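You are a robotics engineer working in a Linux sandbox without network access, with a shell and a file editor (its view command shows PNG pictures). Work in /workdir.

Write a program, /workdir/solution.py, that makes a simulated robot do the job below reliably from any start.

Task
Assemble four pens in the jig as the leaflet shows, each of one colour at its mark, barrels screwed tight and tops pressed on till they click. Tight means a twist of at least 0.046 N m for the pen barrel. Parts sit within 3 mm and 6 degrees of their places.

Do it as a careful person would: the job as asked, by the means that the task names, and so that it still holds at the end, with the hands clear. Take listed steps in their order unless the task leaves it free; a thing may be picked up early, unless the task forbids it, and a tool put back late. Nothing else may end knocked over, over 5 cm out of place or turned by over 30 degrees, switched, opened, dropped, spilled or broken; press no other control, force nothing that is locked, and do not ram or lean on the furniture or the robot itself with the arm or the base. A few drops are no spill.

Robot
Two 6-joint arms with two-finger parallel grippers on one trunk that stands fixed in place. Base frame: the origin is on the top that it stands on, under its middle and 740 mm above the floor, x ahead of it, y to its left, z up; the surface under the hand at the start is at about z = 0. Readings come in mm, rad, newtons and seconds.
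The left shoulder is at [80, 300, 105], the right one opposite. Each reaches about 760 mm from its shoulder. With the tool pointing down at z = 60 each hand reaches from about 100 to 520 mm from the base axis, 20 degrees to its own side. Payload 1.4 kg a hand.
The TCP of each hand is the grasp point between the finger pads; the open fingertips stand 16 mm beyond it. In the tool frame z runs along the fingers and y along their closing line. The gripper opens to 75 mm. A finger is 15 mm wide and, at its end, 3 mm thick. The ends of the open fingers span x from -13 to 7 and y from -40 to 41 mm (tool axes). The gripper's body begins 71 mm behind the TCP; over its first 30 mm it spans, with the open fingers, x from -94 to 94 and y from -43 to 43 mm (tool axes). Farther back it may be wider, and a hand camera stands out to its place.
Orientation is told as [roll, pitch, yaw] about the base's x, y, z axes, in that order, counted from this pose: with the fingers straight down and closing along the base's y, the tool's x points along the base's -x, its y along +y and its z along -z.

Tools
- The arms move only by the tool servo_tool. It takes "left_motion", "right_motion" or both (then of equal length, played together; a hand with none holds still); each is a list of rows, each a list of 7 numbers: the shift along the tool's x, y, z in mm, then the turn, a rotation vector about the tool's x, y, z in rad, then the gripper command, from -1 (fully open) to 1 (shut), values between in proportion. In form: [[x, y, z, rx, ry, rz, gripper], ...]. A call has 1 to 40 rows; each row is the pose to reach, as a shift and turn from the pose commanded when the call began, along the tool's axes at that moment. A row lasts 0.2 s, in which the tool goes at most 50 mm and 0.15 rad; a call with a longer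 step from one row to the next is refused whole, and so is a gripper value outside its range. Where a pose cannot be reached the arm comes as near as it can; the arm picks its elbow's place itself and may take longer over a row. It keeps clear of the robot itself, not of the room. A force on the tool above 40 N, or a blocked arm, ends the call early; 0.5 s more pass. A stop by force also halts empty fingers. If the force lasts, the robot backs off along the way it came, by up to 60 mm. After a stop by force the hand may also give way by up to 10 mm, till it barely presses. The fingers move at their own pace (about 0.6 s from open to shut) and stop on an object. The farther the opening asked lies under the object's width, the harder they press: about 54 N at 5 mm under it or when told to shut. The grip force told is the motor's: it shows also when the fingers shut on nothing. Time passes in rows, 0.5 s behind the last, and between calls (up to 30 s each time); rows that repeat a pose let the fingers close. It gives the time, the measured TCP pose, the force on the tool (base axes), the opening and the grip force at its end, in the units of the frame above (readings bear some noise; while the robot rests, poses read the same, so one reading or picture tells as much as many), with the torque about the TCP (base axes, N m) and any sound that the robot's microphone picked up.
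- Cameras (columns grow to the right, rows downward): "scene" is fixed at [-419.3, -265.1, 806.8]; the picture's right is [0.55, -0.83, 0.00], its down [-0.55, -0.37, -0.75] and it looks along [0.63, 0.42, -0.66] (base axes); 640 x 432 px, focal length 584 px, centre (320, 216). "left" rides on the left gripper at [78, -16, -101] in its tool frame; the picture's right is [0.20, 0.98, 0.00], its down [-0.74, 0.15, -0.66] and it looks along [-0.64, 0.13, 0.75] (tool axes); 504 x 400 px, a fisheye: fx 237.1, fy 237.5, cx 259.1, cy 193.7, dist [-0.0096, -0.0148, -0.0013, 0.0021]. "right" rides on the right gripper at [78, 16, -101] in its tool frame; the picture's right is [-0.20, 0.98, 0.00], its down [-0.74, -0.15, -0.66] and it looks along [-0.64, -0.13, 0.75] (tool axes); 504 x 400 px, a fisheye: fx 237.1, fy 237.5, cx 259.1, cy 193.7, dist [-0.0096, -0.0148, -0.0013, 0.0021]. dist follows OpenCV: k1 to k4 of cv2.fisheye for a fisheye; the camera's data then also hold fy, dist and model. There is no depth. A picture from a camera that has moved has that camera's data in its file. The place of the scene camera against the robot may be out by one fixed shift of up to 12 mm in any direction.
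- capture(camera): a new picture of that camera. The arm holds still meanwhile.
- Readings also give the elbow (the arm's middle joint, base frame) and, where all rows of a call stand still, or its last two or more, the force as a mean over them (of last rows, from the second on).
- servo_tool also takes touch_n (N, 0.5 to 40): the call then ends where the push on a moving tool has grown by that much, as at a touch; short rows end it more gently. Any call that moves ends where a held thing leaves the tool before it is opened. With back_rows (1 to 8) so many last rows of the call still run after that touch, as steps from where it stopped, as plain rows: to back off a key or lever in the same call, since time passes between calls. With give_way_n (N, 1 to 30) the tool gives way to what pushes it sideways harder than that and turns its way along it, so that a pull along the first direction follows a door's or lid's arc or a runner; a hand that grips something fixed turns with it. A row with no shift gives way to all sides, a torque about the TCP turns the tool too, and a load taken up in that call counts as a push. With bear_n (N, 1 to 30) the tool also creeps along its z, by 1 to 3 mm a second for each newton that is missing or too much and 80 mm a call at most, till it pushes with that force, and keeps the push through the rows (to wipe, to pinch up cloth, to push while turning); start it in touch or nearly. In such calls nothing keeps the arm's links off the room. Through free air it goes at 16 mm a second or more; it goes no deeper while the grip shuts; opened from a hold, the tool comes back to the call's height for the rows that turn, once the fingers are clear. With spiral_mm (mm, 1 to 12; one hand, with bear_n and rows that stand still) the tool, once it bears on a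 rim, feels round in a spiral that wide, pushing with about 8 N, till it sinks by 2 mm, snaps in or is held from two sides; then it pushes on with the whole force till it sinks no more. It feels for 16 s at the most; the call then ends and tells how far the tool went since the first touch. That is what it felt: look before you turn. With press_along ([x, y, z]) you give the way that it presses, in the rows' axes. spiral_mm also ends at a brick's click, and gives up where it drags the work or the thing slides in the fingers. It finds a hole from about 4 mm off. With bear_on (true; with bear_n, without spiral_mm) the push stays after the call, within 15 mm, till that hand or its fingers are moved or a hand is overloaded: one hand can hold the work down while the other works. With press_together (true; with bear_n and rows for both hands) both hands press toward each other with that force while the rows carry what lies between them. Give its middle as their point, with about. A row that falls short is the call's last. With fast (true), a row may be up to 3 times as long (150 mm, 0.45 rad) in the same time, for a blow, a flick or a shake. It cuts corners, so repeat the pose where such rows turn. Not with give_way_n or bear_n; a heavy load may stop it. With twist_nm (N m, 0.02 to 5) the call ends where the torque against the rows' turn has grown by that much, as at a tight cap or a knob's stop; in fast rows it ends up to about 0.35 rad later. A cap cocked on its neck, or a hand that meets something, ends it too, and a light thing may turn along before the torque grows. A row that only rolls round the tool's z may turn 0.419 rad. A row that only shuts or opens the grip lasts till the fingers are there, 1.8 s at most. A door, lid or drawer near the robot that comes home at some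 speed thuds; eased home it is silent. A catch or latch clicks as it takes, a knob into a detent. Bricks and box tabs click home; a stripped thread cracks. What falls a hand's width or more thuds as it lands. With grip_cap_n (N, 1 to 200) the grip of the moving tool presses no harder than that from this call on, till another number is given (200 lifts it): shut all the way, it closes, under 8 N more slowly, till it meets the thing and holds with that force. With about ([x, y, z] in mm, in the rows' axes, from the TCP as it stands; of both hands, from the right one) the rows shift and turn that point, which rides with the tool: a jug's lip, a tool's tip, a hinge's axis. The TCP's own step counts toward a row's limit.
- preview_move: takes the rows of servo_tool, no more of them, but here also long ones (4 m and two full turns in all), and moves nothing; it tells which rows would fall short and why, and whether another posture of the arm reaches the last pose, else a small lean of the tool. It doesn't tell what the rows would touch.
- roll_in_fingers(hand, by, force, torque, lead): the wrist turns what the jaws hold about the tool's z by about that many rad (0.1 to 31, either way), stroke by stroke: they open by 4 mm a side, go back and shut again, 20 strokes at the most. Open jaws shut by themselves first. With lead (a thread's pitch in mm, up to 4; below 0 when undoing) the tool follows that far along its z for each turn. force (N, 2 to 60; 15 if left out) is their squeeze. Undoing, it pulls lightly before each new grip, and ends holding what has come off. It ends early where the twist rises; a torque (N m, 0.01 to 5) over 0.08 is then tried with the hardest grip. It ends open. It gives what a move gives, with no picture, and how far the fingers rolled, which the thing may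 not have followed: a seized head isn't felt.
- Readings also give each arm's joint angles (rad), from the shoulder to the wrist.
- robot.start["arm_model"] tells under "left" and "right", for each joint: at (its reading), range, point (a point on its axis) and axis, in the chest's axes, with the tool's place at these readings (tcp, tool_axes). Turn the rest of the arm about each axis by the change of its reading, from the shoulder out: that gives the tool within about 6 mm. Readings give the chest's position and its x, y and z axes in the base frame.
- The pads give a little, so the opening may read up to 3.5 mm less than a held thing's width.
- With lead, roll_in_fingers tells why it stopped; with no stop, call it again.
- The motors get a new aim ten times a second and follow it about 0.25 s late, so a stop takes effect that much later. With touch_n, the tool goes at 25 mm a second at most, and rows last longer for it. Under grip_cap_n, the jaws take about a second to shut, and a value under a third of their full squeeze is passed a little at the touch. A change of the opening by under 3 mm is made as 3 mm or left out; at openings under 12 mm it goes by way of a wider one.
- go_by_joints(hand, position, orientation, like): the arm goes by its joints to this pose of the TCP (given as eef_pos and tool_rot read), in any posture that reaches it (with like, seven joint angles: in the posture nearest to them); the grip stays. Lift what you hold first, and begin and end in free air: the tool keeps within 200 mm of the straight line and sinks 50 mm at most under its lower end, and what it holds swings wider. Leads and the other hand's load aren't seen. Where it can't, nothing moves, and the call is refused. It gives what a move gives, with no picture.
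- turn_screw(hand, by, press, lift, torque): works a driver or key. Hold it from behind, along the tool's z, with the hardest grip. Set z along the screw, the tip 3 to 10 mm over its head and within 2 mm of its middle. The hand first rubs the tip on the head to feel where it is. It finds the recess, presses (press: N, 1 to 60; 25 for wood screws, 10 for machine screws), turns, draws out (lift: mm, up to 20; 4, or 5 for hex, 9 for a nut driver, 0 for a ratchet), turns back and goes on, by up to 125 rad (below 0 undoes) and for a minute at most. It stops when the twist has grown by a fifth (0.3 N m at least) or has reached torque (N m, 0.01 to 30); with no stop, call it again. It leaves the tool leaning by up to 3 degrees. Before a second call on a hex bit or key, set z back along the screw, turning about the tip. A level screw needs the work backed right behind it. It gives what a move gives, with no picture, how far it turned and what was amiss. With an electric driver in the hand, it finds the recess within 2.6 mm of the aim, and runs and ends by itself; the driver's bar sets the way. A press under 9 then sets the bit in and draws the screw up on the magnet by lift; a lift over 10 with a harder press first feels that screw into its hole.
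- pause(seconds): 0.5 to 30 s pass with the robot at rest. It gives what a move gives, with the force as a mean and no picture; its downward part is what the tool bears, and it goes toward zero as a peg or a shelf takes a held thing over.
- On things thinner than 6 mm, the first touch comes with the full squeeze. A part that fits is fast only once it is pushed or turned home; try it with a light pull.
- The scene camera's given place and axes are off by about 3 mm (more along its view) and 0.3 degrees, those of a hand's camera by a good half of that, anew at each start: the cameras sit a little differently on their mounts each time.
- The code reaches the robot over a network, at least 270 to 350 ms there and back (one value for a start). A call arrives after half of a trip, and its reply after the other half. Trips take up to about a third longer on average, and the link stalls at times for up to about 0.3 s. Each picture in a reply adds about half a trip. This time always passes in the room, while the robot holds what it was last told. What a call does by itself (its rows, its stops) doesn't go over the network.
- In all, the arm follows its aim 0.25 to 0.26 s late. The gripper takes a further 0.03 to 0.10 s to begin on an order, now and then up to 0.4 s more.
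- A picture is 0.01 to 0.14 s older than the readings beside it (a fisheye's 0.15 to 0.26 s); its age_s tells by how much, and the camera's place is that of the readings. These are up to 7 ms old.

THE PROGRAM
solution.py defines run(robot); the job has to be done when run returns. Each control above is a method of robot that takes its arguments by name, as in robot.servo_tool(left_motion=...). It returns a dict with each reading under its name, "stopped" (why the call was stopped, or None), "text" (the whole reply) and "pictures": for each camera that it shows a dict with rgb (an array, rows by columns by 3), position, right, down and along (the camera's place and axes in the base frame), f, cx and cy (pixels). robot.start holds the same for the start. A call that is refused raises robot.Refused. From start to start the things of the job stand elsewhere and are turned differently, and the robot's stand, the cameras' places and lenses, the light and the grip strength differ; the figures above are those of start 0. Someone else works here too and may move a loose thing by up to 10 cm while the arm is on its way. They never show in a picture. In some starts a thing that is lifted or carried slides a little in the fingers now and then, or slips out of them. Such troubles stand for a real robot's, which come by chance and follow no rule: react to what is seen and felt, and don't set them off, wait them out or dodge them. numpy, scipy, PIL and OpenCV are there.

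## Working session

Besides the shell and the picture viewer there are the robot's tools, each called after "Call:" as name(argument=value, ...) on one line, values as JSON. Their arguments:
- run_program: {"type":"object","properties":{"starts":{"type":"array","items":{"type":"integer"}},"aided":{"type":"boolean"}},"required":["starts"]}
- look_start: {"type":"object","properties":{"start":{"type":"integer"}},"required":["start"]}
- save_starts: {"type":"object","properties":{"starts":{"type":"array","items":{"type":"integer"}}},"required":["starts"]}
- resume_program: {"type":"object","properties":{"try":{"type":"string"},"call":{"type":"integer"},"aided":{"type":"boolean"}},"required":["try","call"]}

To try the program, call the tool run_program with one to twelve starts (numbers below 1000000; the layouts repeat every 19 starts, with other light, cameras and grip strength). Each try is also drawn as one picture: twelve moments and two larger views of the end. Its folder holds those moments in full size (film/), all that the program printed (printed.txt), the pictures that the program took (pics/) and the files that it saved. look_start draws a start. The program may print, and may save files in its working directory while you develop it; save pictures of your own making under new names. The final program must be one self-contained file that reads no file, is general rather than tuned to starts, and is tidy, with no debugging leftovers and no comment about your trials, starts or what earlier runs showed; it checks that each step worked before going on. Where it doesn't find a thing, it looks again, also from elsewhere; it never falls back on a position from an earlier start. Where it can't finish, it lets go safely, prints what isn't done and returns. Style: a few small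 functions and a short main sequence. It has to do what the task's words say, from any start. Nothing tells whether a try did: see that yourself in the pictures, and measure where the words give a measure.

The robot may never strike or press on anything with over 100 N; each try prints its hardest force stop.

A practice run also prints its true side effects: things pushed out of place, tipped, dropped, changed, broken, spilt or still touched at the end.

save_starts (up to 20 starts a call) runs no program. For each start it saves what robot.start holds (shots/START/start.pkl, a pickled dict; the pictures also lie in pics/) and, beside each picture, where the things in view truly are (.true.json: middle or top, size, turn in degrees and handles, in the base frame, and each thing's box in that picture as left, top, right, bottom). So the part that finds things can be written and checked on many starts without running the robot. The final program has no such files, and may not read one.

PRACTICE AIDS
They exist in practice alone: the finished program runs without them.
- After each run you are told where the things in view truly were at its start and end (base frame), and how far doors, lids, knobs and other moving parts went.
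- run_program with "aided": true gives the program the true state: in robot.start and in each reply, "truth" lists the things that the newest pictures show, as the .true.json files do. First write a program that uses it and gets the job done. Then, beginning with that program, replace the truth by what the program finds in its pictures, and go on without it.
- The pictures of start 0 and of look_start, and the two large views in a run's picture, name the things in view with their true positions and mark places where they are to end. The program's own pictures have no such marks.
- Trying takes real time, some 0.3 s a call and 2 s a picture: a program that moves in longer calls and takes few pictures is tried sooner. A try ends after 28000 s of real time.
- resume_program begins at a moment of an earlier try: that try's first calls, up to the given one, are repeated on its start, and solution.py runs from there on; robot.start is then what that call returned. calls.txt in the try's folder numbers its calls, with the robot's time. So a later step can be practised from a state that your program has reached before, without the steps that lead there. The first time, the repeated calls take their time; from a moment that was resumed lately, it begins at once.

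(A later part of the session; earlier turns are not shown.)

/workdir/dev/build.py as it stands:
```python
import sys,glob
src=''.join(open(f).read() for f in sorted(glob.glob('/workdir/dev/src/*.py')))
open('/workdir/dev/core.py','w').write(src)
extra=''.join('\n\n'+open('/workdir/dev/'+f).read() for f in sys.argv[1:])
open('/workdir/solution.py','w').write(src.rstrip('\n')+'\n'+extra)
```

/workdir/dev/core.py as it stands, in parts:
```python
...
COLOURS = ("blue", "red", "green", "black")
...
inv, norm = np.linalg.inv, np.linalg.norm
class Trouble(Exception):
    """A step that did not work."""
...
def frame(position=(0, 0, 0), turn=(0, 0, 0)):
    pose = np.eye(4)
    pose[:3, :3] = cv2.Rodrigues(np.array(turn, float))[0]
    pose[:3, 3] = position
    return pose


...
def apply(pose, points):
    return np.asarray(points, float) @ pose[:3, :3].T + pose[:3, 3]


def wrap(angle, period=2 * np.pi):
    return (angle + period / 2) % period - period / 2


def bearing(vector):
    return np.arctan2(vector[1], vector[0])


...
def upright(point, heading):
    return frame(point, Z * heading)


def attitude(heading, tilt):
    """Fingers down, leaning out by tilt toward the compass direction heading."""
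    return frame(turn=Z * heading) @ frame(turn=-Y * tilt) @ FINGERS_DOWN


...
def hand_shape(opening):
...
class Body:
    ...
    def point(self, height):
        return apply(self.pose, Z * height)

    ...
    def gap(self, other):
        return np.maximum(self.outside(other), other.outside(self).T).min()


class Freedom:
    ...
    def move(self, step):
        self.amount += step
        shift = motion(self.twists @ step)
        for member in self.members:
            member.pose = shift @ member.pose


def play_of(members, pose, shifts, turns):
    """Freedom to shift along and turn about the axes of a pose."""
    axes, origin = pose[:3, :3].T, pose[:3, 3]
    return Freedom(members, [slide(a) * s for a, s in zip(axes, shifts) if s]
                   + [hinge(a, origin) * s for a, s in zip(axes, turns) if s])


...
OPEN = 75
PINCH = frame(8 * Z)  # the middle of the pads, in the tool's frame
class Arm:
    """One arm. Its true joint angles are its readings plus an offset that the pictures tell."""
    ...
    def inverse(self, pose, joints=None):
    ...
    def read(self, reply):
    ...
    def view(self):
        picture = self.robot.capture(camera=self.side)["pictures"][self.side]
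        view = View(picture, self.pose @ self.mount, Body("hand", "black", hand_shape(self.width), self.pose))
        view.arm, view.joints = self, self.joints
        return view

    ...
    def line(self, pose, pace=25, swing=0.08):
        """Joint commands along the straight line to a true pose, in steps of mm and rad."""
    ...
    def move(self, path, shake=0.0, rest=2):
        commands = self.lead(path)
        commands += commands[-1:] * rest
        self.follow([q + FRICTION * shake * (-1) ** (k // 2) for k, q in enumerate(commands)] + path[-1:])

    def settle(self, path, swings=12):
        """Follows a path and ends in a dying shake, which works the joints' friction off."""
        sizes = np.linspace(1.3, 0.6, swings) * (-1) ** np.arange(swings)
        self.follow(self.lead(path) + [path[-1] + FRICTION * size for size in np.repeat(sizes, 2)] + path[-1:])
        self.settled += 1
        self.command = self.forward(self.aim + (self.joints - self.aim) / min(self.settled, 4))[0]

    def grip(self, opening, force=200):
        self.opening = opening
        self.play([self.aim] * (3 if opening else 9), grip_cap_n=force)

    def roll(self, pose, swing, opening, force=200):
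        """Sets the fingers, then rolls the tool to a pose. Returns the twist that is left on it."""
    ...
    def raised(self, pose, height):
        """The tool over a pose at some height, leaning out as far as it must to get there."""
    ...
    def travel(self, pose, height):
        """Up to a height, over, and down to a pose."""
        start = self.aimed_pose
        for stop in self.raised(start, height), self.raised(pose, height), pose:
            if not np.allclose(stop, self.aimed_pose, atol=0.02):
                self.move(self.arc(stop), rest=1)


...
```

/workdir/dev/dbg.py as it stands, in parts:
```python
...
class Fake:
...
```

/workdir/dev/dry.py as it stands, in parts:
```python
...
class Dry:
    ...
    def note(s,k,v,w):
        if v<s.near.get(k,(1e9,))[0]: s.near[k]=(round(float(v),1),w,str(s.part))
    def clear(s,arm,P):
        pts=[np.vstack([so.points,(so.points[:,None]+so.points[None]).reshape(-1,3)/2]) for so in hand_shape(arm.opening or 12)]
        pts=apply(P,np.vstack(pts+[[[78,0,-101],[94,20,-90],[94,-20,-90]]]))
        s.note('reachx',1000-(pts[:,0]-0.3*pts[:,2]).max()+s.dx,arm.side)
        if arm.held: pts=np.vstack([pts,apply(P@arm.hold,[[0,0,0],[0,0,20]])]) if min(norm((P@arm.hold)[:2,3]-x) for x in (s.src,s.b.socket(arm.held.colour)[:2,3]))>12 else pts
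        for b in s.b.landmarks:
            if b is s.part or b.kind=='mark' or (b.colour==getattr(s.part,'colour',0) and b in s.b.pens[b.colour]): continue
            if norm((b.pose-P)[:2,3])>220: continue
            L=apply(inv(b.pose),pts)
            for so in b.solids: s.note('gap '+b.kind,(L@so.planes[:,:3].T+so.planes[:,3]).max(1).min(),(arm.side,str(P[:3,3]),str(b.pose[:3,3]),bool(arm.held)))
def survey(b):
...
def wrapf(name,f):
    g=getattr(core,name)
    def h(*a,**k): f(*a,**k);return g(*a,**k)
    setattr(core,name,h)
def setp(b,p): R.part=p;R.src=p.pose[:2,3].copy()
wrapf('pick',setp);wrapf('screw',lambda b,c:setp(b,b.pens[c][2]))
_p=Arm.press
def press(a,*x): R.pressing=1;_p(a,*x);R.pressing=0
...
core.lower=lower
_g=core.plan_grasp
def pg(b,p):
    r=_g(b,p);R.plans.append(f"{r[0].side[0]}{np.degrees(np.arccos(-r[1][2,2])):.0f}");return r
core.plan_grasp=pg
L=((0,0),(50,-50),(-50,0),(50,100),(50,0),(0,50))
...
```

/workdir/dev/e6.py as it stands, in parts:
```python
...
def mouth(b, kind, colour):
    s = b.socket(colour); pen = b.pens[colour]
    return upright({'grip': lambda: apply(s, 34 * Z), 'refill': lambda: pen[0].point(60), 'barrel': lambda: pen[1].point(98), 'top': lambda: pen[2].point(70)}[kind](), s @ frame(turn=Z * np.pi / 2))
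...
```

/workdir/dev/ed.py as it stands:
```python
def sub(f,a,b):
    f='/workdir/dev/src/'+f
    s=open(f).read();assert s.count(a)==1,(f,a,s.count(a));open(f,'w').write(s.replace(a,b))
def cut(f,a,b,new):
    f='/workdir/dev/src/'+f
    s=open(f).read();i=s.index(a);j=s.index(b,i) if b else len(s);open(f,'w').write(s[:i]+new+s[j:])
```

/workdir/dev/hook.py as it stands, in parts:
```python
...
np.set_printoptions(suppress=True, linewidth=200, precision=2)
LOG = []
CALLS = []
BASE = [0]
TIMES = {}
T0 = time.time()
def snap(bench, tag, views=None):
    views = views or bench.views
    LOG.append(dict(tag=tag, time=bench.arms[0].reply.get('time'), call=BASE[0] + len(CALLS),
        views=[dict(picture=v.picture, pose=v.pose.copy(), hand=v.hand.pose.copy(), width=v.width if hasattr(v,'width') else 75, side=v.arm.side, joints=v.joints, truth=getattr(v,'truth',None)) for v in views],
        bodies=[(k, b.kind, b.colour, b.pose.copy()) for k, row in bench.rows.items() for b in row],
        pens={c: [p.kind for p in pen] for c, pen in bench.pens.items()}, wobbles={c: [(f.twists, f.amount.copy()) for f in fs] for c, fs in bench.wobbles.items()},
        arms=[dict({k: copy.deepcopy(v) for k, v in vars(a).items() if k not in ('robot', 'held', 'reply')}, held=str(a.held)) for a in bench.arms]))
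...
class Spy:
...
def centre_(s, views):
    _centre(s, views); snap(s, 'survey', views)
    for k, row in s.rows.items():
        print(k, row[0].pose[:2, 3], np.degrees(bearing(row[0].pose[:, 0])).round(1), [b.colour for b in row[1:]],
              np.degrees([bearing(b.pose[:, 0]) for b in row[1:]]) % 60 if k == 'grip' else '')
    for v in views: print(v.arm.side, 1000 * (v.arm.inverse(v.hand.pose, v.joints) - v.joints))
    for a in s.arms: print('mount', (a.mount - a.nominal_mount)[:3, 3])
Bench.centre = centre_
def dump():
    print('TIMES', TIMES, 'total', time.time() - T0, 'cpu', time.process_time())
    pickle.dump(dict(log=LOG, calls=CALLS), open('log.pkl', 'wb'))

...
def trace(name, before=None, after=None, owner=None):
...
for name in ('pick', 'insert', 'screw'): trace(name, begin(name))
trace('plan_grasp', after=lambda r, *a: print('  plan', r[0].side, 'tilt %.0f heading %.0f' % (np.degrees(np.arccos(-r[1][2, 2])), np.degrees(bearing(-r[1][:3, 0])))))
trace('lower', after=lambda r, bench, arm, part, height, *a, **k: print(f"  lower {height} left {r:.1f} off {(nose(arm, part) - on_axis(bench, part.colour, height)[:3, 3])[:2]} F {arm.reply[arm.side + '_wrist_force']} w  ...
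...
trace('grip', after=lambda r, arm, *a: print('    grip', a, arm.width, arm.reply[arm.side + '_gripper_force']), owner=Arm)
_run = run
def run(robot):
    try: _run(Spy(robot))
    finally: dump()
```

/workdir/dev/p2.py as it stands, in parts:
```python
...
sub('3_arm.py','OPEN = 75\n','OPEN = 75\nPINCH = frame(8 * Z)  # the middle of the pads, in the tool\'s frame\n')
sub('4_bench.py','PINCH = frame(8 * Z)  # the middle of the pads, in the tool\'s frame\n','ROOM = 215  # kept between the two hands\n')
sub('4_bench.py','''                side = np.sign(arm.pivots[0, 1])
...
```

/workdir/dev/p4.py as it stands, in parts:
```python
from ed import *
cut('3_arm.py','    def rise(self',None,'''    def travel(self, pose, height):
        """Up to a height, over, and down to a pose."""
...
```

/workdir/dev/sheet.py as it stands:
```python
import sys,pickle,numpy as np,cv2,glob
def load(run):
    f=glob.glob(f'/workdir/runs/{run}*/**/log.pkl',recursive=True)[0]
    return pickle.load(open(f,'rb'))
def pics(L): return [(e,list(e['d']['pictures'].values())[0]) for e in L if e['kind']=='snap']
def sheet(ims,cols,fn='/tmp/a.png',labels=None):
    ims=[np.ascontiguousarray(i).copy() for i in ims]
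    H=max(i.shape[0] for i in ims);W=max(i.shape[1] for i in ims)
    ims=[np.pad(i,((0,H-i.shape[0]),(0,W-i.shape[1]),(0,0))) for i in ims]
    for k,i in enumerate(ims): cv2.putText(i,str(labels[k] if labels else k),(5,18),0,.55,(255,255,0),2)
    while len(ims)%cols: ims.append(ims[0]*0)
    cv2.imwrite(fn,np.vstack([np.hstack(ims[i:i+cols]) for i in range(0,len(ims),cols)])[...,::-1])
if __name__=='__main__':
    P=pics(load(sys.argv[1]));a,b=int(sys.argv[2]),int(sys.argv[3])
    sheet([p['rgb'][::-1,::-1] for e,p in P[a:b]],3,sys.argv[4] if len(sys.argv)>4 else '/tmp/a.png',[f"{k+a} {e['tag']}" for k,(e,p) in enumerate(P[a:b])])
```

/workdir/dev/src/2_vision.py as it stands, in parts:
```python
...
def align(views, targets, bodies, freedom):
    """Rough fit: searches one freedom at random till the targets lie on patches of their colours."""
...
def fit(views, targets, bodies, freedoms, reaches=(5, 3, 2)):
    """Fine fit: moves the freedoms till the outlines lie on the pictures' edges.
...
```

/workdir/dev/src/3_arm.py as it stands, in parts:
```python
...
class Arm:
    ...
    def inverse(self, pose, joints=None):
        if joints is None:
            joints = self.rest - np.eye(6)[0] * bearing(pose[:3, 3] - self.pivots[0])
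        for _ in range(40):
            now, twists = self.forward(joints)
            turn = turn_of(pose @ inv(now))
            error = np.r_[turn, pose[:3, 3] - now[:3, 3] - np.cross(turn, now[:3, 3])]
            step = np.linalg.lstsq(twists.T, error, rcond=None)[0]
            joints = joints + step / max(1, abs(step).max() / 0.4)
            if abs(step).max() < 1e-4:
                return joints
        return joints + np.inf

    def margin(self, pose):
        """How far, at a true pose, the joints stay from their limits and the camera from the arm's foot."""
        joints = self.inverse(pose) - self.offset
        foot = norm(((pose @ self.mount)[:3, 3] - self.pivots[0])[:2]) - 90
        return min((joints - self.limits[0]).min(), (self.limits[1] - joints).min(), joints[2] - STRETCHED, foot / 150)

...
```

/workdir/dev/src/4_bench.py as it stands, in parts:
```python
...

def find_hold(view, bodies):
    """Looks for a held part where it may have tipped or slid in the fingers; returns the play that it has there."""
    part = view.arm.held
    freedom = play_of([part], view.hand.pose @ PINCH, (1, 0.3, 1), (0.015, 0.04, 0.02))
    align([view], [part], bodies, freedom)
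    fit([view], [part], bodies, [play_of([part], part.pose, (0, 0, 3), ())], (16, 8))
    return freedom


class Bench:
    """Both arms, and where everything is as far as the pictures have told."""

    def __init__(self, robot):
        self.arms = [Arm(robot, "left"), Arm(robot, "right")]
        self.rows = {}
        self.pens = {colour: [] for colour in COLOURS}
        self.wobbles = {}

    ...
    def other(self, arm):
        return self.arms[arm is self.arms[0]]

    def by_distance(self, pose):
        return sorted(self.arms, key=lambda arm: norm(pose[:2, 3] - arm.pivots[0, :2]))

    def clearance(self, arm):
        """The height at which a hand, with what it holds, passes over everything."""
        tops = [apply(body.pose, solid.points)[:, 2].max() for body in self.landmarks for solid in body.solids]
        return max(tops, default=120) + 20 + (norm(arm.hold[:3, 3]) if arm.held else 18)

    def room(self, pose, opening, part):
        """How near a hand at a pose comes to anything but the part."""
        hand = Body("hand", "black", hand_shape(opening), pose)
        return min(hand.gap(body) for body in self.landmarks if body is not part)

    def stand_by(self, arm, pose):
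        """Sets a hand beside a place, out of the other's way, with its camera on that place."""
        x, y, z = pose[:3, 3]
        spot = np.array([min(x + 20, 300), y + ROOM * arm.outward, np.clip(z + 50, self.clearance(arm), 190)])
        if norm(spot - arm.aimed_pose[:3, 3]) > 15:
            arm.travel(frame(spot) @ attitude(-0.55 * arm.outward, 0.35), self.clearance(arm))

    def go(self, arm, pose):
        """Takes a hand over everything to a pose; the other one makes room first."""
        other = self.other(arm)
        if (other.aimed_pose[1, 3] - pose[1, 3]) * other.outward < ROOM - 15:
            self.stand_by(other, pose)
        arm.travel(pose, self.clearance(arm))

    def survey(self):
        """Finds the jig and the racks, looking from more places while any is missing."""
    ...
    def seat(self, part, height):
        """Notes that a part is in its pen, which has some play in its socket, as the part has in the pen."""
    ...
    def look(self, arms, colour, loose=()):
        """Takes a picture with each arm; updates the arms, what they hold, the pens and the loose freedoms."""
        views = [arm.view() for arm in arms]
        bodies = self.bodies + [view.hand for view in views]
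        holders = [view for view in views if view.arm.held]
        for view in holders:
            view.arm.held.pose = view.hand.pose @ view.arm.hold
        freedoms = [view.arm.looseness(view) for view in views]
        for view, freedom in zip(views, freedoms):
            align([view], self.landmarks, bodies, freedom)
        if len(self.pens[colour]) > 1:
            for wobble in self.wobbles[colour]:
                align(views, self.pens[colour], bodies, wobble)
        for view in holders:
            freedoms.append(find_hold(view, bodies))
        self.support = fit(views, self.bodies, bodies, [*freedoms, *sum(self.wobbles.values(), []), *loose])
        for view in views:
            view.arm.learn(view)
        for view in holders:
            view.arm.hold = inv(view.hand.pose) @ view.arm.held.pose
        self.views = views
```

```bash
cd /workdir/dev; python3 - <<'E'
from ed import *
cut('4_bench.py','def find_hold(','class Bench:','''def find_hold(view, views, bodies):
    """Looks for a held part where it may have slid or tipped in the fingers; returns the play that it has there."""
    part = view.arm.held
    fit([view], [part], bodies, [play_of([part], part.pose, (0, 0, 3), ())], (16, 8))
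    freedom = play_of([part], view.hand.pose @ PINCH, (1, 0.3, 1), (0.015, 0.05, 0.02))
    align(views, [part], bodies, freedom)
    fit([view], [part], bodies, [play_of([part], part.pose, (0, 0, 3), ())], (16, 8))
    return freedom


''')
sub('4_bench.py','find_hold(view, bodies))','find_hold(view, views, bodies))')
E
cat > src/5_job.py <<'E'
# ---------------------------------------------------------------- the job

# Heights on the part: pinch, nose (the end that goes in first). heading: of the hand at the rack, turned inward.
# Heights over the table: summit (of the pen so far), mouth (what the nose goes into), seat (the part's foot when in).
# symmetry: the turn after which the part fits again. slack: how far the nose may be off the mouth.
Recipe = namedtuple("Recipe", "pinch nose width squeeze heading symmetry summit mouth seat slack")
RECIPES = {
    "grip": Recipe(42, 0, 12.5, 25, 0.6, np.pi / 3, 34, 34, 4, 2.0),
    "refill": Recipe(86, 0, 4.7, 20, 0.5, 0.01, 64, 64, 18, 1.3),
    "barrel": Recipe(59, 0, 12.8, 25, 0.7, 0.01, 116, 64, 59, 0.8),
    "top": Recipe(40, 22, 12.0, 50, 1.22, 2 * np.pi, 126, 126, 96.5, 0.7),
}
HOVER = 14  # of a part's foot over its pen, on arrival
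AJAR = 36  # the fingers' opening round a part
SCREWED_SEAT = 56
TIGHT = 0.07  # N m over the wrist's own friction; the task asks for 0.046


def turned(pose, hold, heading, symmetry):
    """A part's pose, turned by whole symmetries till the hand that holds it points nearest to heading."""
    now = bearing(-(pose @ inv(hold))[:3, 0])
    return pose @ frame(turn=Z * symmetry * np.round(wrap(heading - now) / symmetry))


def on_axis(bench, colour, height):
    """An upright pose on a pen's axis, turned as the parts are to be. Only a refill's free end is a guide."""
    socket = bench.socket(colour)
    guide = [socket, *(part.pose for part in bench.pens[colour] if part.kind != "refill" or height > 90)][-1]
    return upright(apply(guide, Z * (height - guide[2, 3])), bearing(socket[:, 1]))


def carrying(bench, arm, part, height, hold=None):
    """The tool's pose that puts the held part's nose on its pen's axis at some height."""
    recipe, place = RECIPES[part.kind], on_axis(bench, part.colour, height)
    hold = arm.hold if hold is None else hold
    return turned(place, hold, arm.heading(place), recipe.symmetry) @ frame(-Z * recipe.nose) @ inv(hold)


def plan_grasps(bench, part):
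    """Arms, each with a pose on the part from which it reaches the pen too; the nearest and least leaning first."""
    recipe, start = RECIPES[part.kind], upright(part.point(0), bearing(part.pose[:, 0]))
    plans = []
    for arm, swing in itertools.product(bench.arms, (0,) if part.kind == "top" else (0, 1, -1)):
        heading = -arm.outward * recipe.heading + swing * max(recipe.symmetry, 0.5)
        for tilt in np.arange(0.1, 0.85, 0.04):
            hold = PINCH @ inv(attitude(heading * (part.kind == "top"), tilt)) @ frame(-Z * recipe.pinch)
            grasp = turned(start, hold, heading, recipe.symmetry) @ inv(hold)
            end = carrying(bench, arm, part, recipe.summit + recipe.nose + HOVER, hold)
            if min(map(arm.margin, (grasp, frame(35 * Z) @ grasp, end))) > 0.09 and bench.room(grasp, AJAR, part) > 4:
                far = max(norm(pose[:2, 3] - arm.pivots[0, :2]) for pose in (grasp, end))
                plans.append((tilt + 0.2 * abs(swing) + far / 500, arm, frame(-apply(start, Z * recipe.pinch)) @ grasp))
                break
    if not plans:
        raise Trouble("it is out of reach")
    return [plan[1:] for plan in sorted(plans, key=lambda plan: plan[0])]


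def approach(bench, arm, part, grasp, pinch, loose=()):
    """Brings the open fingers round a part. grasp is the tool's pose about the point to pinch."""
    def goal():
        return frame(part.point(pinch)) @ grasp

    arm.opening = AJAR
    bench.go(arm, arm.raised(goal(), goal()[2, 3] + 35))
    for _ in range(7):
        bench.look([arm], part.colour, loose)
        if bench.support[part] < 5:
            raise Trouble("it is not where it was seen")
        if (abs(apply(inv(arm.pose), goal()[:3, 3])) < (1.8, 1.4, 2.0)).all():
            return
        arm.settle(arm.line(goal(), 12))
    raise Trouble("the hand does not come to rest at it")


def check_hold(arm, part):
    if abs(arm.width - RECIPES[part.kind].width) > 2:
        arm.held = None
        raise Trouble("it is not in the fingers")


def pick(bench, part, attempt):
    """Draws a part out of its rack; returns the arm that holds it."""
    recipe, plans = RECIPES[part.kind], plan_grasps(bench, part)
    arm, grasp = plans[attempt % len(plans)]
    approach(bench, arm, part, grasp, recipe.pinch, [play_of([part], part.pose, (0.5, 0.5, 0), (0.01, 0.01, 0))])
    arm.hold = inv(arm.pose) @ part.pose
    arm.hold[1, 3] -= apply(arm.hold, Z * recipe.pinch)[1]
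    arm.grip(0, recipe.squeeze)
    check_hold(arm, part)
    arm.held = part
    arm.move(arm.line(frame(36 * Z) @ arm.aimed_pose, 6), rest=1)
    check_hold(arm, part)
    return arm


def nose(arm, part):
    return apply(arm.pose @ arm.hold, Z * RECIPES[part.kind].nose)


def line_up(bench, arm, part, mouth, slack):
    """Hovers the held part's nose just over what it goes into, at that height."""
    def miss():
        return norm((nose(arm, part) - on_axis(bench, part.colour, mouth)[:3, 3])[:2])

    for _ in range(6):
        for _ in range(4):
            arm.settle(arm.line(carrying(bench, arm, part, mouth + 6), 8))
            if miss() < slack:
                break
        check_hold(arm, part)
        bench.look([arm, bench.other(arm)], part.colour)
        if miss() < 1.25 * slack:
            return
    raise Trouble("the hand does not come to rest over its pen")


def lower(bench, arm, part, height, pace, **manner):
    """Lowers the nose along the pen's axis; returns by how much it stays too high."""
    arm.move(arm.line(carrying(bench, arm, part, height), pace), **manner)
    check_hold(arm, part)
    return nose(arm, part)[2] - height


def enter(bench, arm, part, height):
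    """Eases the nose in down to a height, jiggling it if it sticks."""
    return lower(bench, arm, part, height, 1.5) < 4.5 or lower(bench, arm, part, height, 1, shake=1, rest=16) < 4.5


def lead_in(bench, arm, part):
    """Brings a barrel down over the refill, or a top's clip down beside the barrel."""
    recipe = RECIPES[part.kind]
    if part.kind == "barrel":
        line_up(bench, arm, part, recipe.summit, 1.5)
        if not enter(bench, arm, part, recipe.summit - 10):
            raise Trouble("it does not go over the refill")
        lower(bench, arm, part, recipe.mouth + 14, 4)
    if part.kind == "top":
        aside = frame(2 * -part.pose[:3, 1] * (1, 1, 0))
        arm.settle(arm.line(aside @ carrying(bench, arm, part, recipe.mouth + recipe.nose + 6)))
        arm.move(arm.line(aside @ carrying(bench, arm, part, recipe.mouth + 8), 3))


def slide_in(bench, arm, part):
    """Slides a lined-up part down to its seat, jiggling and twisting it where it sticks."""
    recipe = RECIPES[part.kind]
    bottom = recipe.seat + recipe.nose
    if not enter(bench, arm, part, max(recipe.mouth - 10, bottom)):
        return False
    if recipe.mouth > bottom + 24:
        lower(bench, arm, part, bottom + 14, 4)
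    left = lower(bench, arm, part, bottom - 4, 1.5, shake=0.6, rest=6) - 4
    for angle in (0, 0.1, -0.1, 0.25, -0.25, 0.5, -0.5) if part.kind == "grip" else (0,):
        if left < 3:
            break
        pose = carrying(bench, arm, part, bottom - 4) @ arm.hold @ frame(turn=Z * angle) @ inv(arm.hold)
        arm.move(arm.line(pose, swing=0.03), shake=1, rest=10)
        left = nose(arm, part)[2] - bottom
    return left < 4.5


def click(arm):
    """Presses a top harder and harder till it is heard to snap in."""
    posture = arm.joints
    for force in (14, 22, 28, 34, 38):
        arm.press(posture, force)
        if "snap" in arm.heard:
            break
    arm.press(posture, 0)
    return "snap" in arm.heard


def is_home(bench, arm, part):
    if part.kind == "top":
        return click(arm)
    bench.look([arm, bench.other(arm)], part.colour)
    return norm(part.point(0) - on_axis(bench, part.colour, RECIPES[part.kind].seat)[:3, 3]) < 3


def insert(bench, arm, part):
    recipe = RECIPES[part.kind]
    arm.heard = ""
    bench.go(arm, carrying(bench, arm, part, recipe.summit + recipe.nose + HOVER))
    check_hold(arm, part)
    bench.stand_by(bench.other(arm), on_axis(bench, part.colour, recipe.summit))
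    bench.look([arm, bench.other(arm)], part.colour)
    lead_in(bench, arm, part)
    for _ in range(4):
        line_up(bench, arm, part, recipe.mouth, recipe.slack)
        if slide_in(bench, arm, part) and is_home(bench, arm, part):
            break
        lower(bench, arm, part, recipe.mouth + 7, 3)
    else:
        raise Trouble("it does not go in")
    arm.grip(AJAR)
    arm.held = None
    bench.seat(part, recipe.seat)
    arm.move(arm.line(frame(30 * Z) @ arm.aimed_pose, 8), rest=1)


def back_off(bench, part):
    """After trouble, draws a held part straight out of its pen."""
    recipe = RECIPES[part.kind]
    for arm in bench.arms:
        if arm.held is part:
            check_hold(arm, part)
            if norm((arm.pose @ arm.hold - bench.socket(part.colour))[:2, 3]) < 15:
                lower(bench, arm, part, recipe.summit + recipe.nose + HOVER, 5)


def add(bench, part):
    """Puts a part into its pen, trying again where a step fails."""
    for attempt in range(3):
        try:
            holder = next((arm for arm in bench.arms if arm.held is part), None)
            return insert(bench, holder or pick(bench, part, attempt), part)
        except Trouble as trouble:
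            print(f"{part}: {trouble}")
            back_off(bench, part)
    raise Trouble("it would not go in")


def screw(bench, barrel):
    """Turns a barrel down in strokes, till the fingers slip on it at more than the twist that is asked."""
    socket = bench.socket(barrel.colour)
    arm = bench.by_distance(socket)[0]
    heading = arm.heading(socket)

    def grasp(roll, height):
        return frame(apply(socket, Z * height)) @ attitude(heading + roll, 0) @ inv(PINCH)

    approach(bench, arm, barrel, attitude(heading, 0) @ inv(PINCH), 50)
    frictions, tight = [], 0
    for stroke in range(16):
        frictions.append(arm.roll(grasp(1.45, 109), 0.26, 32))
        twist = arm.roll(grasp(-1.45, 106), 0.2, 0, np.clip(4 * stroke + 2, 28, 42))
        tight = tight + 1 if twist - np.median(frictions) > TIGHT else 0
        if stroke >= 7 and tight >= 2:
            break
    arm.roll(grasp(0, 109), 0.26, AJAR)
    bench.look([arm], barrel.colour, [play_of([barrel], barrel.pose, (0, 0, 3), ())])
    bench.seat(barrel, SCREWED_SEAT)
    arm.move(arm.line(frame(20 * Z) @ arm.aimed_pose, 8), rest=1)
    if tight < 2:
        raise Trouble("it does not get tight")


def run(robot):
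    bench = Bench(robot)
    bench.survey()
    left = {}
    for step, kind in (add, "grip"), (add, "refill"), (add, "barrel"), (screw, "barrel"), (add, "top"):
        rack = bench.rows[kind][0].pose
        for colour in sorted(COLOURS, key=lambda colour: -norm((bench.socket(colour) - rack)[:2, 3])):
            if colour not in left:
                try:
                    step(bench, bench.part(kind, colour))
                except Trouble as trouble:
                    left[colour] = f"{kind}: {trouble}"
                    for arm in bench.arms:
                        if arm.held:
                            raise
    for arm in bench.arms:
        arm.opening = OPEN
        arm.travel(frame((240, 260 * arm.outward, 190)) @ attitude(0, 0.3), bench.clearance(arm))
    print(left)
E
python3 - <<'E'
s=open('/workdir/dev/dry.py').read()
s=s.replace("def setp(b,p): R.part=p","def setp(b,p,*a): R.part=p").replace("wrapf('screw',lambda b,c:setp(b,b.pens[c][2]))","wrapf('screw',setp)")
s=s.replace("_g=core.plan_grasp\n","_g=core.plan_grasps\n").replace("""r=_g(b,p);R.plans.append(f"{r[0].side[0]}{np.degrees(np.arccos(-r[1][2,2])):.0f}");return r""","""A=_g(b,p);r=A[0];R.plans.append(f"{r[0].side[0]}{np.degrees(np.arccos(-r[1][2,2])):.0f}/{np.degrees(bearing(-r[1][:3,0])):.0f}");return A""").replace("core.plan_grasp=pg","core.plan_grasps=pg")
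open('/workdir/dev/dry.py','w').write(s)
E
python3 build.py; (python3 dry.py 0 1 2 > /tmp/d1.txt 2>&1 &  python3 dry.py 3 4 5 > /tmp/d2.txt 2>&1; wait); cat /tmp/d1.txt /tmp/d2.txt | cut -c1-900
```

```text
Traceback (most recent call last):
  File "/workdir/dev/dry.py", line 76, in <module>
    try: core.run(R)
         ~~~~~~~~^^^
  File "/workdir/dev/core.py", line 1081, in run
    bench.survey()
    ~~~~~~~~~~~~^^
  File "/workdir/dev/dry.py", line 45, in survey
    for arm in b.arms: b.go(arm,frame((x,y*arm.outward,z))@attitude(h*arm.outward,0.2))
                       ~~~~^^^^^^^^^^^^^^^^^^^^^^^^^^^^^^^^^^^^^^^^^^^^^^^^^^^^^^^^^^^^
  File "/workdir/dev/core.py", line 729, in go
    arm.travel(pose, self.clearance(arm))
    ~~~~~~~~~~^^^^^^^^^^^^^^^^^^^^^^^^^^^
  File "/workdir/dev/core.py", line 580, in travel
    for stop in self.raised(start, height), self.raised(pose, height), pose:
                                            ~~~~~~~~~~~^^^^^^^^^^^^^^
  File "/workdir/dev/core.py", line 575, in raised
    raise Trouble(f"the {self.side} arm cannot reach over {pose[:2, 3].round()}")
core.Trouble: the left arm cannot reach over [215. 320.]
(0, 0) time 20 calls 6 pics 0 
    {'limit': (59.1, 'right', 'None'), 'hands': (210.0, 'right', 'None'), 'reachx': (576.2, 'left', 'None')}
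Traceback (most recent call last):
  File "/workdir/dev/dry.py", line 76, in <module>
    try: core.run(R)
         ~~~~~~~~^^^
  File "/workdir/dev/core.py", line 1081, in run
    bench.survey()
    ~~~~~~~~~~~~^^
  File "/workdir/dev/dry.py", line 45, in survey
    for arm in b.arms: b.go(arm,frame((x,y*arm.outward,z))@attitude(h*arm.outward,0.2))
                       ~~~~^^^^^^^^^^^^^^^^^^^^^^^^^^^^^^^^^^^^^^^^^^^^^^^^^^^^^^^^^^^^
  File "/workdir/dev/core.py", line 729, in go
    arm.travel(pose, self.clearance(arm))
    ~~~~~~~~~~^^^^^^^^^^^^^^^^^^^^^^^^^^^
  File "/workdir/dev/core.py", line 580, in travel
    for stop in self.raised(start, height), self.raised(pose, height), pose:
                                            ~~~~~~~~~~~^^^^^^^^^^^^^^
  File "/workdir/dev/core.py", line 575, in raised
    raise Trouble(f"the {self.side} arm cannot reach over {pose[:2, 3].round()}")
core.Trouble: the left arm cannot reach over [215. 320.]
(50, -50) time 20 calls 6 pics 0 
    {'limit': (59.1, 'right', 'None'), 'hands': (210.0, 'right', 'None'), 'reachx': (626.2, 'left', 'None')}
Traceback (most recent call last):
  File "/workdir/dev/dry.py", line 76, in <module>
    try: core.run(R)
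         ~~~~~~~~^^^
  File "/workdir/dev/core.py", line 1081, in run
    bench.survey()
    ~~~~~~~~~~~~^^
  File "/workdir/dev/dry.py", line 45, in survey
    for arm in b.arms: b.go(arm,frame((x,y*arm.outward,z))@attitude(h*arm.outward,0.2))
                       ~~~~^^^^^^^^^^^^^^^^^^^^^^^^^^^^^^^^^^^^^^^^^^^^^^^^^^^^^^^^^^^^
  File "/workdir/dev/core.py", line 729, in go
    arm.travel(pose, self.clearance(arm))
    ~~~~~~~~~~^^^^^^^^^^^^^^^^^^^^^^^^^^^
  File "/workdir/dev/core.py", line 580, in travel
    for stop in self.raised(start, height), self.raised(pose, height), pose:
                                            ~~~~~~~~~~~^^^^^^^^^^^^^^
  File "/workdir/dev/core.py", line 575, in raised
    raise Trouble(f"the {self.side} arm cannot reach over {pose[:2, 3].round()}")
core.Trouble: the left arm cannot reach over [215. 320.]
(-50, 0) time 20 calls 6 pics 0 
    {'limit': (59.1, 'right', 'None'), 'hands': (210.0, 'right', 'None'), 'reachx': (526.2, 'left', 'None')}
Traceback (most recent call last):
  File "/workdir/dev/dry.py", line 76, in <module>
    try: core.run(R)
         ~~~~~~~~^^^
  File "/workdir/dev/core.py", line 1081, in run
    bench.survey()
    ~~~~~~~~~~~~^^
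  File "/workdir/dev/dry.py", line 45, in survey
    for arm in b.arms: b.go(arm,frame((x,y*arm.outward,z))@attitude(h*arm.outward,0.2))
                       ~~~~^^^^^^^^^^^^^^^^^^^^^^^^^^^^^^^^^^^^^^^^^^^^^^^^^^^^^^^^^^^^
  File "/workdir/dev/core.py", line 729, in go
    arm.travel(pose, self.clearance(arm))
    ~~~~~~~~~~^^^^^^^^^^^^^^^^^^^^^^^^^^^
  File "/workdir/dev/core.py", line 580, in travel
    for stop in self.raised(start, height), self.raised(pose, height), pose:
                                            ~~~~~~~~~~~^^^^^^^^^^^^^^
  File "/workdir/dev/core.py", line 575, in raised
    raise Trouble(f"the {self.side} arm cannot reach over {pose[:2, 3].round()}")
core.Trouble: the left arm cannot reach over [215. 320.]
(50, 100) time 20 calls 6 pics 0 
    {'limit': (59.1, 'right', 'None'), 'hands': (210.0, 'right', 'None'), 'reachx': (626.2, 'left', 'None')}
Traceback (most recent call last):
  File "/workdir/dev/dry.py", line 76, in <module>
    try: core.run(R)
         ~~~~~~~~^^^
  File "/workdir/dev/core.py", line 1081, in run
    bench.survey()
    ~~~~~~~~~~~~^^
  File "/workdir/dev/dry.py", line 45, in survey
    for arm in b.arms: b.go(arm,frame((x,y*arm.outward,z))@attitude(h*arm.outward,0.2))
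                       ~~~~^^^^^^^^^^^^^^^^^^^^^^^^^^^^^^^^^^^^^^^^^^^^^^^^^^^^^^^^^^^^
  File "/workdir/dev/core.py", line 729, in go
    arm.travel(pose, self.clearance(arm))
    ~~~~~~~~~~^^^^^^^^^^^^^^^^^^^^^^^^^^^
  File "/workdir/dev/core.py", line 580, in travel
    for stop in self.raised(start, height), self.raised(pose, height), pose:
                                            ~~~~~~~~~~~^^^^^^^^^^^^^^
  File "/workdir/dev/core.py", line 575, in raised
    raise Trouble(f"the {self.side} arm cannot reach over {pose[:2, 3].round()}")
core.Trouble: the left arm cannot reach over [215. 320.]
(50, 0) time 20 calls 6 pics 0 
    {'limit': (59.1, 'right', 'None'), 'hands': (210.0, 'right', 'None'), 'reachx': (626.2, 'left', 'None')}
Traceback (most recent call last):
  File "/workdir/dev/dry.py", line 76, in <module>
    try: core.run(R)
         ~~~~~~~~^^^
  File "/workdir/dev/core.py", line 1081, in run
    bench.survey()
    ~~~~~~~~~~~~^^
  File "/workdir/dev/dry.py", line 45, in survey
    for arm in b.arms: b.go(arm,frame((x,y*arm.outward,z))@attitude(h*arm.outward,0.2))
                       ~~~~^^^^^^^^^^^^^^^^^^^^^^^^^^^^^^^^^^^^^^^^^^^^^^^^^^^^^^^^^^^^
  File "/workdir/dev/core.py", line 729, in go
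    arm.travel(pose, self.clearance(arm))
    ~~~~~~~~~~^^^^^^^^^^^^^^^^^^^^^^^^^^^
  File "/workdir/dev/core.py", line 580, in travel
    for stop in self.raised(start, height), self.raised(pose, height), pose:
                                            ~~~~~~~~~~~^^^^^^^^^^^^^^
  File "/workdir/dev/core.py", line 575, in raised
    raise Trouble(f"the {self.side} arm cannot reach over {pose[:2, 3].round()}")
core.Trouble: the left arm cannot reach over [215. 320.]
(0, 50) time 20 calls 6 pics 0 
    {'limit': (59.1, 'right', 'None'), 'hands': (210.0, 'right', 'None'), 'reachx': (576.2, 'left', 'None')}
```

```bash
cd /workdir/dev; python3 - <<'E'
from ed import *
sub('3_arm.py','''        foot = norm(((pose @ self.mount)[:3, 3] - self.pivots[0])[:2]) - 90
''','''        camera = (pose @ self.mount)[:3, 3]
        foot = norm(camera - (*self.pivots[0, :2], min(camera[2], self.pivots[1, 2]))) - 85
''')
E
python3 build.py; (python3 dry.py 0 1 2 > /tmp/d1.txt 2>&1 &  python3 dry.py 3 4 5 > /tmp/d2.txt 2>&1; wait); cat /tmp/d1.txt /tmp/d2.txt | cut -c1-800 | grep -v '^ *[~^]*$' | head -50
```

```text
blue top: it is out of reach
blue top: it is out of reach
blue top: it is out of reach
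red top: it is out of reach
red top: it is out of reach
red top: it is out of reach
green top: it is out of reach
green top: it is out of reach
green top: it is out of reach
black top: it is out of reach
black top: it is out of reach
black top: it is out of reach
{'blue': 'top: it would not go in', 'red': 'top: it would not go in', 'green': 'top: it would not go in', 'black': 'top: it would not go in'}
(0, 0) time 1051 calls 316 pics 116 l6/-60 l6/-27 l6/-11 l6/-64 l15/-0 l10/-29 l6/-29 l6/-29 r24/40 r17/40 r13/40 r13/40
    {'limit': (49.0, 'right', 'green barrel'), 'hands': (210.0, 'right', 'None'), 'reachx': (576.2, 'left', 'None'), 'gap fixture': (-6.8, ('left', '[238.4 -62.3  42.7]', '[212.2  20.    0. ]', True), 'black grip'), 'gap grip': (8.6, ('left', '[218.  204.1  56.4]', '[266. 205.   3.]', False), 'green grip'), 'gap refill': (6.5, ('left', '[311.9 206.3  44.8]', '[316. 265.   3.]', False), 'red grip'), 'gap barrel': (9.0, ('left', '[239.5 100.4 117.5]', '[241.  48.  59.]', False), 'blue barrel'), 'gap top': (24.3, ('right', '[ 311.3 -164.7   67.9]', '[ 316. -230.   15.]', False), 'blue barrel')}
blue top: it is out of reach
blue top: it is out of reach
blue top: it is out of reach
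red top: it is out of reach
red top: it is out of reach
red top: it is out of reach
green top: it is out of reach
green top: it is out of reach
green top: it is out of reach
black top: it is out of reach
black top: it is out of reach
black top: it is out of reach
{'blue': 'top: it would not go in', 'red': 'top: it would not go in', 'green': 'top: it would not go in', 'black': 'top: it would not go in'}
(50, -50) time 1043 calls 315 pics 116 l15/-15 l6/-58 l6/-27 l6/-35 l24/-29 l17/-29 l13/-29 l8/-29 r19/40 r15/40 r13/40 r13/40
    {'limit': (-44.2, 'right', 'red barrel'), 'hands': (209.9, 'left', 'black refill'), 'reachx': (585.4, 'right', 'green barrel'), 'gap fixture': (-6.5, ('left', '[288.5  -0.6  43.4]', '[262.2 -30.    0. ]', True), 'red grip'), 'gap grip': (12.1, ('left', '[362.7 157.2  43.7]', '[316. 155.   3.]', False), 'green grip'), 'gap refill': (9.4, ('left', '[313.4 157.9  52.4]', '[316. 215.   3.]', False), 'red grip'), 'gap barrel': (7.6, ('right', '[295.3   4.4 117.6]', '[291.  54.  56.]', False), 'red barrel'), 'gap top': (25.8, ('right', '[ 311.3 -213.7   67.8]', '[ 316. -280.   15.]', False), 'blue barrel')}
blue top: it is out of reach
blue top: it is out of reach
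blue top: it is out of reach
red top: it is out of reach
red top: it is out of reach
red top: it is out of reach
green top: it is out of reach
green top: it is out of reach
green top: it is out of reach
black top: it is out of reach
black top: it is out of reach
black top: it is out of reach
{'blue': 'top: it would not go in', 'red': 'top: it would not go in', 'green': 'top: it would not go in', 'black': 'top: it would not go in'}
(-50, 0) time 1070 calls 317 pics 116 l6/11 l6/-57 l6/-20 l6/-43 l13/-29 l8/-29 l6/-29 l6/-0 l17/-40 r15/40 r13/40 r10/40
    {'limit': (49.2, 'left', 'red refill'), 'hands': (208.8, 'left', 'blue barrel'), 'reachx': (526.2, 'left', 'None'), 'gap fixture': (-6.4, ('left', '[188.7 -61.9  43.2]', '[162.2  20.    0. ]', True), 'black grip'), 'gap grip': (11.8, ('left', '[213.1 207.1  49.8]', '[266. 205.   3.]', False), 'green grip'), 'gap refill': (3.7, ('left', '[162.7 206.6  46.6]', '[216. 265.   3.]', False), 'black grip'), 'gap barrel': (9.4, ('left', '[188.6 100.9 117.6]', '[191.  48.  59.]', False), 'blue barrel'), 'gap top': (27.8, ('right', '[ 312.3 -163.9   68.6]', '[ 316. -230.   15.]', False), 'red barrel')}
blue top: it is out of reach
blue top: it is out of reach
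blue top: it is out of reach
red top: it is out of reach
red top: it is out of reach
```

```bash
cd /workdir/dev; cat > t19.py <<'E'
from dbg import *
S=pickle.load(open('/workdir/shots/0/start.pkl','rb'))
arm=Arm(Fake(S),'right');print(arm.limits)
for r in (250,330,380):
  for z in (100,109,116,125):
    p=arm.pivots[0]*(1,1,0)+np.array([.6,.8,0])*r+Z*z;h=bearing([.6,.8])
    Q=np.array([arm.inverse(frame(p)@attitude(h+a,0)@inv(PINCH)) for a in np.linspace(-1.45,1.45,11)])
    print(r,z,(Q-arm.limits[0]).min(0),(arm.limits[1]-Q).min(0))
E
python3 t19.py
```

```text
[[-2.58 -1.54  0.03 -1.54  0.03 -2.06]
 [ 3.02  2.06  3.05  1.54  3.11  2.06]]
250 100 [3.34 1.49 1.77 2.78 1.54 1.05] [ 1.92  1.97  1.11  0.28  1.54 -2.94]
250 109 [3.34 1.49 1.74 2.82 1.54 1.05] [ 1.92  1.98  1.15  0.25  1.54 -2.94]
250 116 [3.34 1.49 1.71 2.85 1.54 1.05] [ 1.92  1.98  1.18  0.22  1.54 -2.94]
250 125 [3.34 1.49 1.67 2.88 1.54 1.05] [ 1.92  1.98  1.21  0.19  1.54 -2.94]
330 100 [3.38 1.79 1.38 2.82 1.54 1.02] [ 1.96  1.66  1.45  0.21  1.54 -2.9 ]
330 109 [3.38 1.79 1.35 2.85 1.54 1.02] [ 1.96  1.66  1.48  0.17  1.54 -2.9 ]
330 116 [3.38 1.79 1.32 2.88 1.54 1.02] [ 1.96  1.66  1.51  0.14  1.54 -2.9 ]
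330 125 [3.38 1.79 1.28 2.92 1.54 1.02] [ 1.96  1.66  1.55  0.11  1.54 -2.9 ]
380 100 [3.4  1.99 1.04 2.89 1.54 1.  ] [ 1.98  1.44  1.72  0.09  1.54 -2.89]
380 109 [3.4  1.99 1.   2.93 1.54 1.  ] [ 1.98  1.43  1.76  0.05  1.54 -2.89]
380 116 [3.4  1.99 0.96 2.95 1.54 1.  ] [ 1.98  1.43  1.79  0.02  1.54 -2.89]
380 125 [3.4  2.   0.91 2.99 1.54 1.  ] [ 1.98  1.42  1.83 -0.02  1.54 -2.89]
```

```bash
cd /workdir/dev; python3 - <<'E'
from ed import *
sub('3_arm.py','''            if abs(step).max() < 1e-4:
                return joints
''','''            if abs(step).max() < 1e-4:
                return wrap(joints)
''')
sub('3_arm.py','''            joints = self.rest - np.eye(6)[0] * bearing(pose[:3, 3] - self.pivots[0])
''','''            joints = self.rest + np.array([-self.heading(pose), 0, 0, 0, 0, wrap(bearing(-pose[:, 0]) - self.heading(pose))])
''')
sub('4_bench.py','''        """How near a hand at a pose comes to anything but the part."""
        hand = Body("hand", "black", hand_shape(opening), pose)
        return min(hand.gap(body) for body in self.landmarks if body is not part)''','''        """Whether a hand at a pose is clear of the fixtures, and well clear of all parts but one."""
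        hand = Body("hand", "black", hand_shape(opening), pose)
        return all(hand.gap(body) > 4 * (body.kind != "fixture") for body in self.landmarks if body is not part)''')
sub('4_bench.py','def room(','def has_room(')
sub('5_job.py','bench.room(grasp, AJAR, part) > 4','bench.has_room(grasp, AJAR, part)')
cut('5_job.py','    arm = bench.by_distance(socket)[0]','    frictions, tight','''
    def grasp(roll, height):
        return frame(apply(socket, Z * height)) @ attitude(arm.heading(socket) + roll, tilt) @ inv(PINCH)

    for tilt, arm in itertools.product(np.arange(0, 0.4, 0.04), bench.by_distance(socket)):
        if arm.margin(grasp(0, 109)) > 0.07:
            break
    approach(bench, arm, barrel, attitude(arm.heading(socket), tilt) @ inv(PINCH), 50)
''')
sub('5_job.py','''    arm.move(arm.line(frame(20 * Z) @ arm.aimed_pose, 8), rest=1)
''','')
E
python3 build.py; python3 t19.py | tail -3; (python3 dry.py 0 1 2 > /tmp/d1.txt 2>&1 &  python3 dry.py 3 4 5 > /tmp/d2.txt 2>&1; wait); cat /tmp/d1.txt /tmp/d2.txt | sed -E "s/'\[[^]]*\]', //g; s/'gap //g; s/'//g" | cut -c1-600 | grep -v '^ *[~^]*$' | head -40
```

```text
380 109 [3.4  1.99 1.   2.93 1.54 0.72] [1.98 1.43 1.76 0.05 1.54 0.72]
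380 116 [3.4  1.99 0.96 2.95 1.54 0.72] [1.98 1.43 1.79 0.02 1.54 0.72]
380 125 [3.4  2.   0.91 2.99 1.54 0.72] [ 1.98  1.42  1.83 -0.02  1.54  0.72]
{}
(0, 0) time 1294 calls 388 pics 140 l6/-60 l6/-27 l6/-11 l6/-64 l15/-0 l10/-29 l6/-29 l6/-29 r24/40 r17/40 r13/40 r13/40 r22/70 r15/70 r13/70 r10/70
    {limit: (51.2, right, blue top), hands: (208.9, right, blue top), reachx: (576.2, left, None), fixture: (-6.8, (left, True), black grip), grip: (8.6, (left, False), green grip), refill: (6.5, (left, False), red grip), barrel: (9.0, (left, False), blue barrel), top: (14.3, (right, False), red top)}
{}
(50, -50) time 1281 calls 387 pics 140 l15/-15 l6/-58 l6/-27 l6/-35 l24/-29 l17/-29 l13/-29 l8/-29 r19/40 r15/40 r13/40 r13/40 r19/70 r15/70 r13/70 r10/70
    {limit: (46.8, right, red barrel), hands: (209.9, left, black refill), reachx: (585.4, right, green barrel), fixture: (-6.5, (left, True), red grip), grip: (12.1, (left, False), green grip), refill: (9.4, (left, False), red grip), barrel: (9.2, (left, False), blue barrel), top: (12.2, (right, False), blue top)}
{}
(-50, 0) time 1337 calls 394 pics 140 l6/11 l6/-57 l6/-20 l6/-43 l13/-29 l8/-29 l6/-29 l6/-0 l17/-40 r15/40 r13/40 r10/40 l29/-70 r15/70 r10/70 r8/70
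    {limit: (11.7, right, blue top), hands: (208.8, left, blue barrel), reachx: (526.2, left, None), fixture: (-6.4, (left, True), black grip), grip: (11.8, (left, False), green grip), refill: (3.7, (left, False), black grip), barrel: (9.4, (left, False), blue barrel), top: (14.7, (right, False), black top)}
{}
(50, 100) time 1321 calls 391 pics 140 l6/-50 l6/-16 l6/-53 l6/-36 l10/-29 l8/-29 l6/-29 l6/-29 l15/-40 l10/-40 r26/40 l15/-40 l22/-70 l15/-70 r24/70 r17/70
    {limit: (47.9, left, red refill), hands: (206.8, left, blue top), reachx: (567.4, left, blue grip), fixture: (-5.8, (right, False), black top), grip: (9.1, (left, False), black grip), refill: (6.0, (left, False), green grip), barrel: (9.2, (left, False), red barrel), top: (13.9, (left, False), blue top)}
{}
(50, 0) time 1284 calls 388 pics 140 l6/-8 l6/-31 l6/-6 l6/-27 l17/-29 l13/-29 l8/-29 l6/-29 r26/40 r19/40 r15/40 r13/40 r26/70 r17/70 r15/70 r13/70
    {limit: (46.7, right, black barrel), hands: (208.2, right, blue top), reachx: (568.2, left, green grip), fixture: (-6.6, (left, True), green grip), grip: (14.1, (left, True), green grip), refill: (8.3, (left, False), black grip), barrel: (7.9, (right, False), green barrel), top: (11.1, (right, False), blue top)}
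{}
(0, 50) time 1325 calls 393 pics 140 l6/-57 l6/-60 l6/-57 l6/-21 l10/-29 l8/-29 l6/-29 l6/-29 l17/-40 l13/-40 r17/40 r13/40 l26/-70 r19/70 r15/70 r13/70
    {limit: (46.8, right, black barrel), hands: (207.8, left, blue barrel), reachx: (568.1, left, blue grip), fixture: (-6.0, (left, True), black grip), grip: (12.5, (left, False), black grip), refill: (7.1, (left, False), blue grip), barrel: (9.2, (left, False), red barrel), top: (12.8, (left, False), blue top)}
```

```bash
cd /workdir/dev; python3 - <<'E'
s=open('dry.py').read()
s=s.replace("for so in b.solids: s.note('gap '+b.kind,","for so in b.solids: s.note('gap '+b.kind+(str(len(b.solids)>1) if b.kind=='fixture' else ''),")
open('dry.py','w').write(s)
E
(python3 dry.py 3 9 > /tmp/d1.txt 2>&1 &  python3 dry.py 0 1 > /tmp/d2.txt 2>&1; wait); cat /tmp/d1.txt /tmp/d2.txt | grep -o "'gap fixture[^)]*)[^)]*)"
```

```text
'gap fixtureFalse': (-5.8, ('right', '[ 412.6 -133.4   52.3]', '[ 341. -130.    0.]', False), 'black top')
'gap fixtureTrue': (-5.7, ('left', '[288.6  37.4  44.2]', '[262.2 120.    0. ]', True), 'black grip')
'gap fixtureFalse': (-5.8, ('right', '[ 412.6 -133.4   52.3]', '[ 341. -130.    0.]', False), 'black top')
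'gap fixtureTrue': (-5.7, ('left', '[288.6  37.4  44.2]', '[262.2 120.    0. ]', True), 'black grip')
'gap fixtureFalse': (-5.3, ('right', '[ 312.4 -232.3   54.7]', '[ 291. -230.    0.]', False), 'black top')
'gap fixtureTrue': (-6.8, ('left', '[238.4 -62.3  42.7]', '[212.2  20.    0. ]', True), 'black grip')
'gap fixtureFalse': (-5.3, ('right', '[ 412.  -282.5   52.9]', '[ 341. -280.    0.]', False), 'blue top')
'gap fixtureTrue': (-6.5, ('left', '[288.5  -0.6  43.4]', '[262.2 -30.    0. ]', True), 'red grip')
```

```bash
cd /workdir/dev; python3 - <<'E'
s=open('hook.py').read()
s=s.replace("LOG = []\n","""LOG = []
_print = print
TRACE = open('trace.txt', 'w')
BRIEF = []
def print(*a, **k):
    _print(*a, file=TRACE, flush=True)
    t = ' '.join(map(str, a))
    if not t.startswith((' ', 'PICK', 'INSERT', 'SCREW', 'TIMES')) or t.startswith('   STOP'): BRIEF.append(f"{BASE[0] + len(CALLS)}:{t[:110]}")
""",1)
s=s.replace("print(k, row[0]","print(' ', k, row[0]").replace("print(v.arm.side, 1000","print(' ', v.arm.side, 1000").replace("print('mount'","print(' mount'")
s=s.replace("    pickle.dump(","    _print('; '.join(BRIEF)[:600], '| real %.0f' % (time.time() - T0))\n    pickle.dump(")
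s=s.replace("trace('plan_grasp', after=lambda r, *a: print('  plan', r[0].side, 'tilt %.0f heading %.0f' % (np.degrees(np.arccos(-r[1][2, 2])), np.degrees(bearing(-r[1][:3, 0])))))",
"trace('plan_grasps', after=lambda R, *a: print('  plan', [(r[0].side, int(np.degrees(np.arccos(-r[1][2, 2]))), int(np.degrees(bearing(-r[1][:3, 0])))) for r in R]))")
s=s.replace("_run = run\n","""def post_mortem(bench, part):
    r = bench.arms[0].robot
    for cam in ('scene', 'left', 'right'):
        d = r.capture(camera=cam)
        cv2.imwrite(f'trouble_{BASE[0] + len(CALLS)}_{cam}.png', d['pictures'][cam]['rgb'][..., ::-1])
        print('  truth', cam, [(t['name'], t['centre'], t['yaw'], t['tilt']) for t in d.get('truth') or [] if part.kind in t['name']])
    snap(bench, f'trouble {part}')
trace('back_off', post_mortem)
_run = run
""")
s=s.replace("    try: _run(Spy(robot))\n","    try: _run(Spy(robot))\n    except Exception as e:\n        import traceback; traceback.print_exc(file=TRACE); print('CRASH', repr(e))\n")
open('hook.py','w').write(s)
E
python3 build.py hook.py; python3 -c "import ast;ast.parse(open('/workdir/solution.py').read())"
```

```text
(no output)
```

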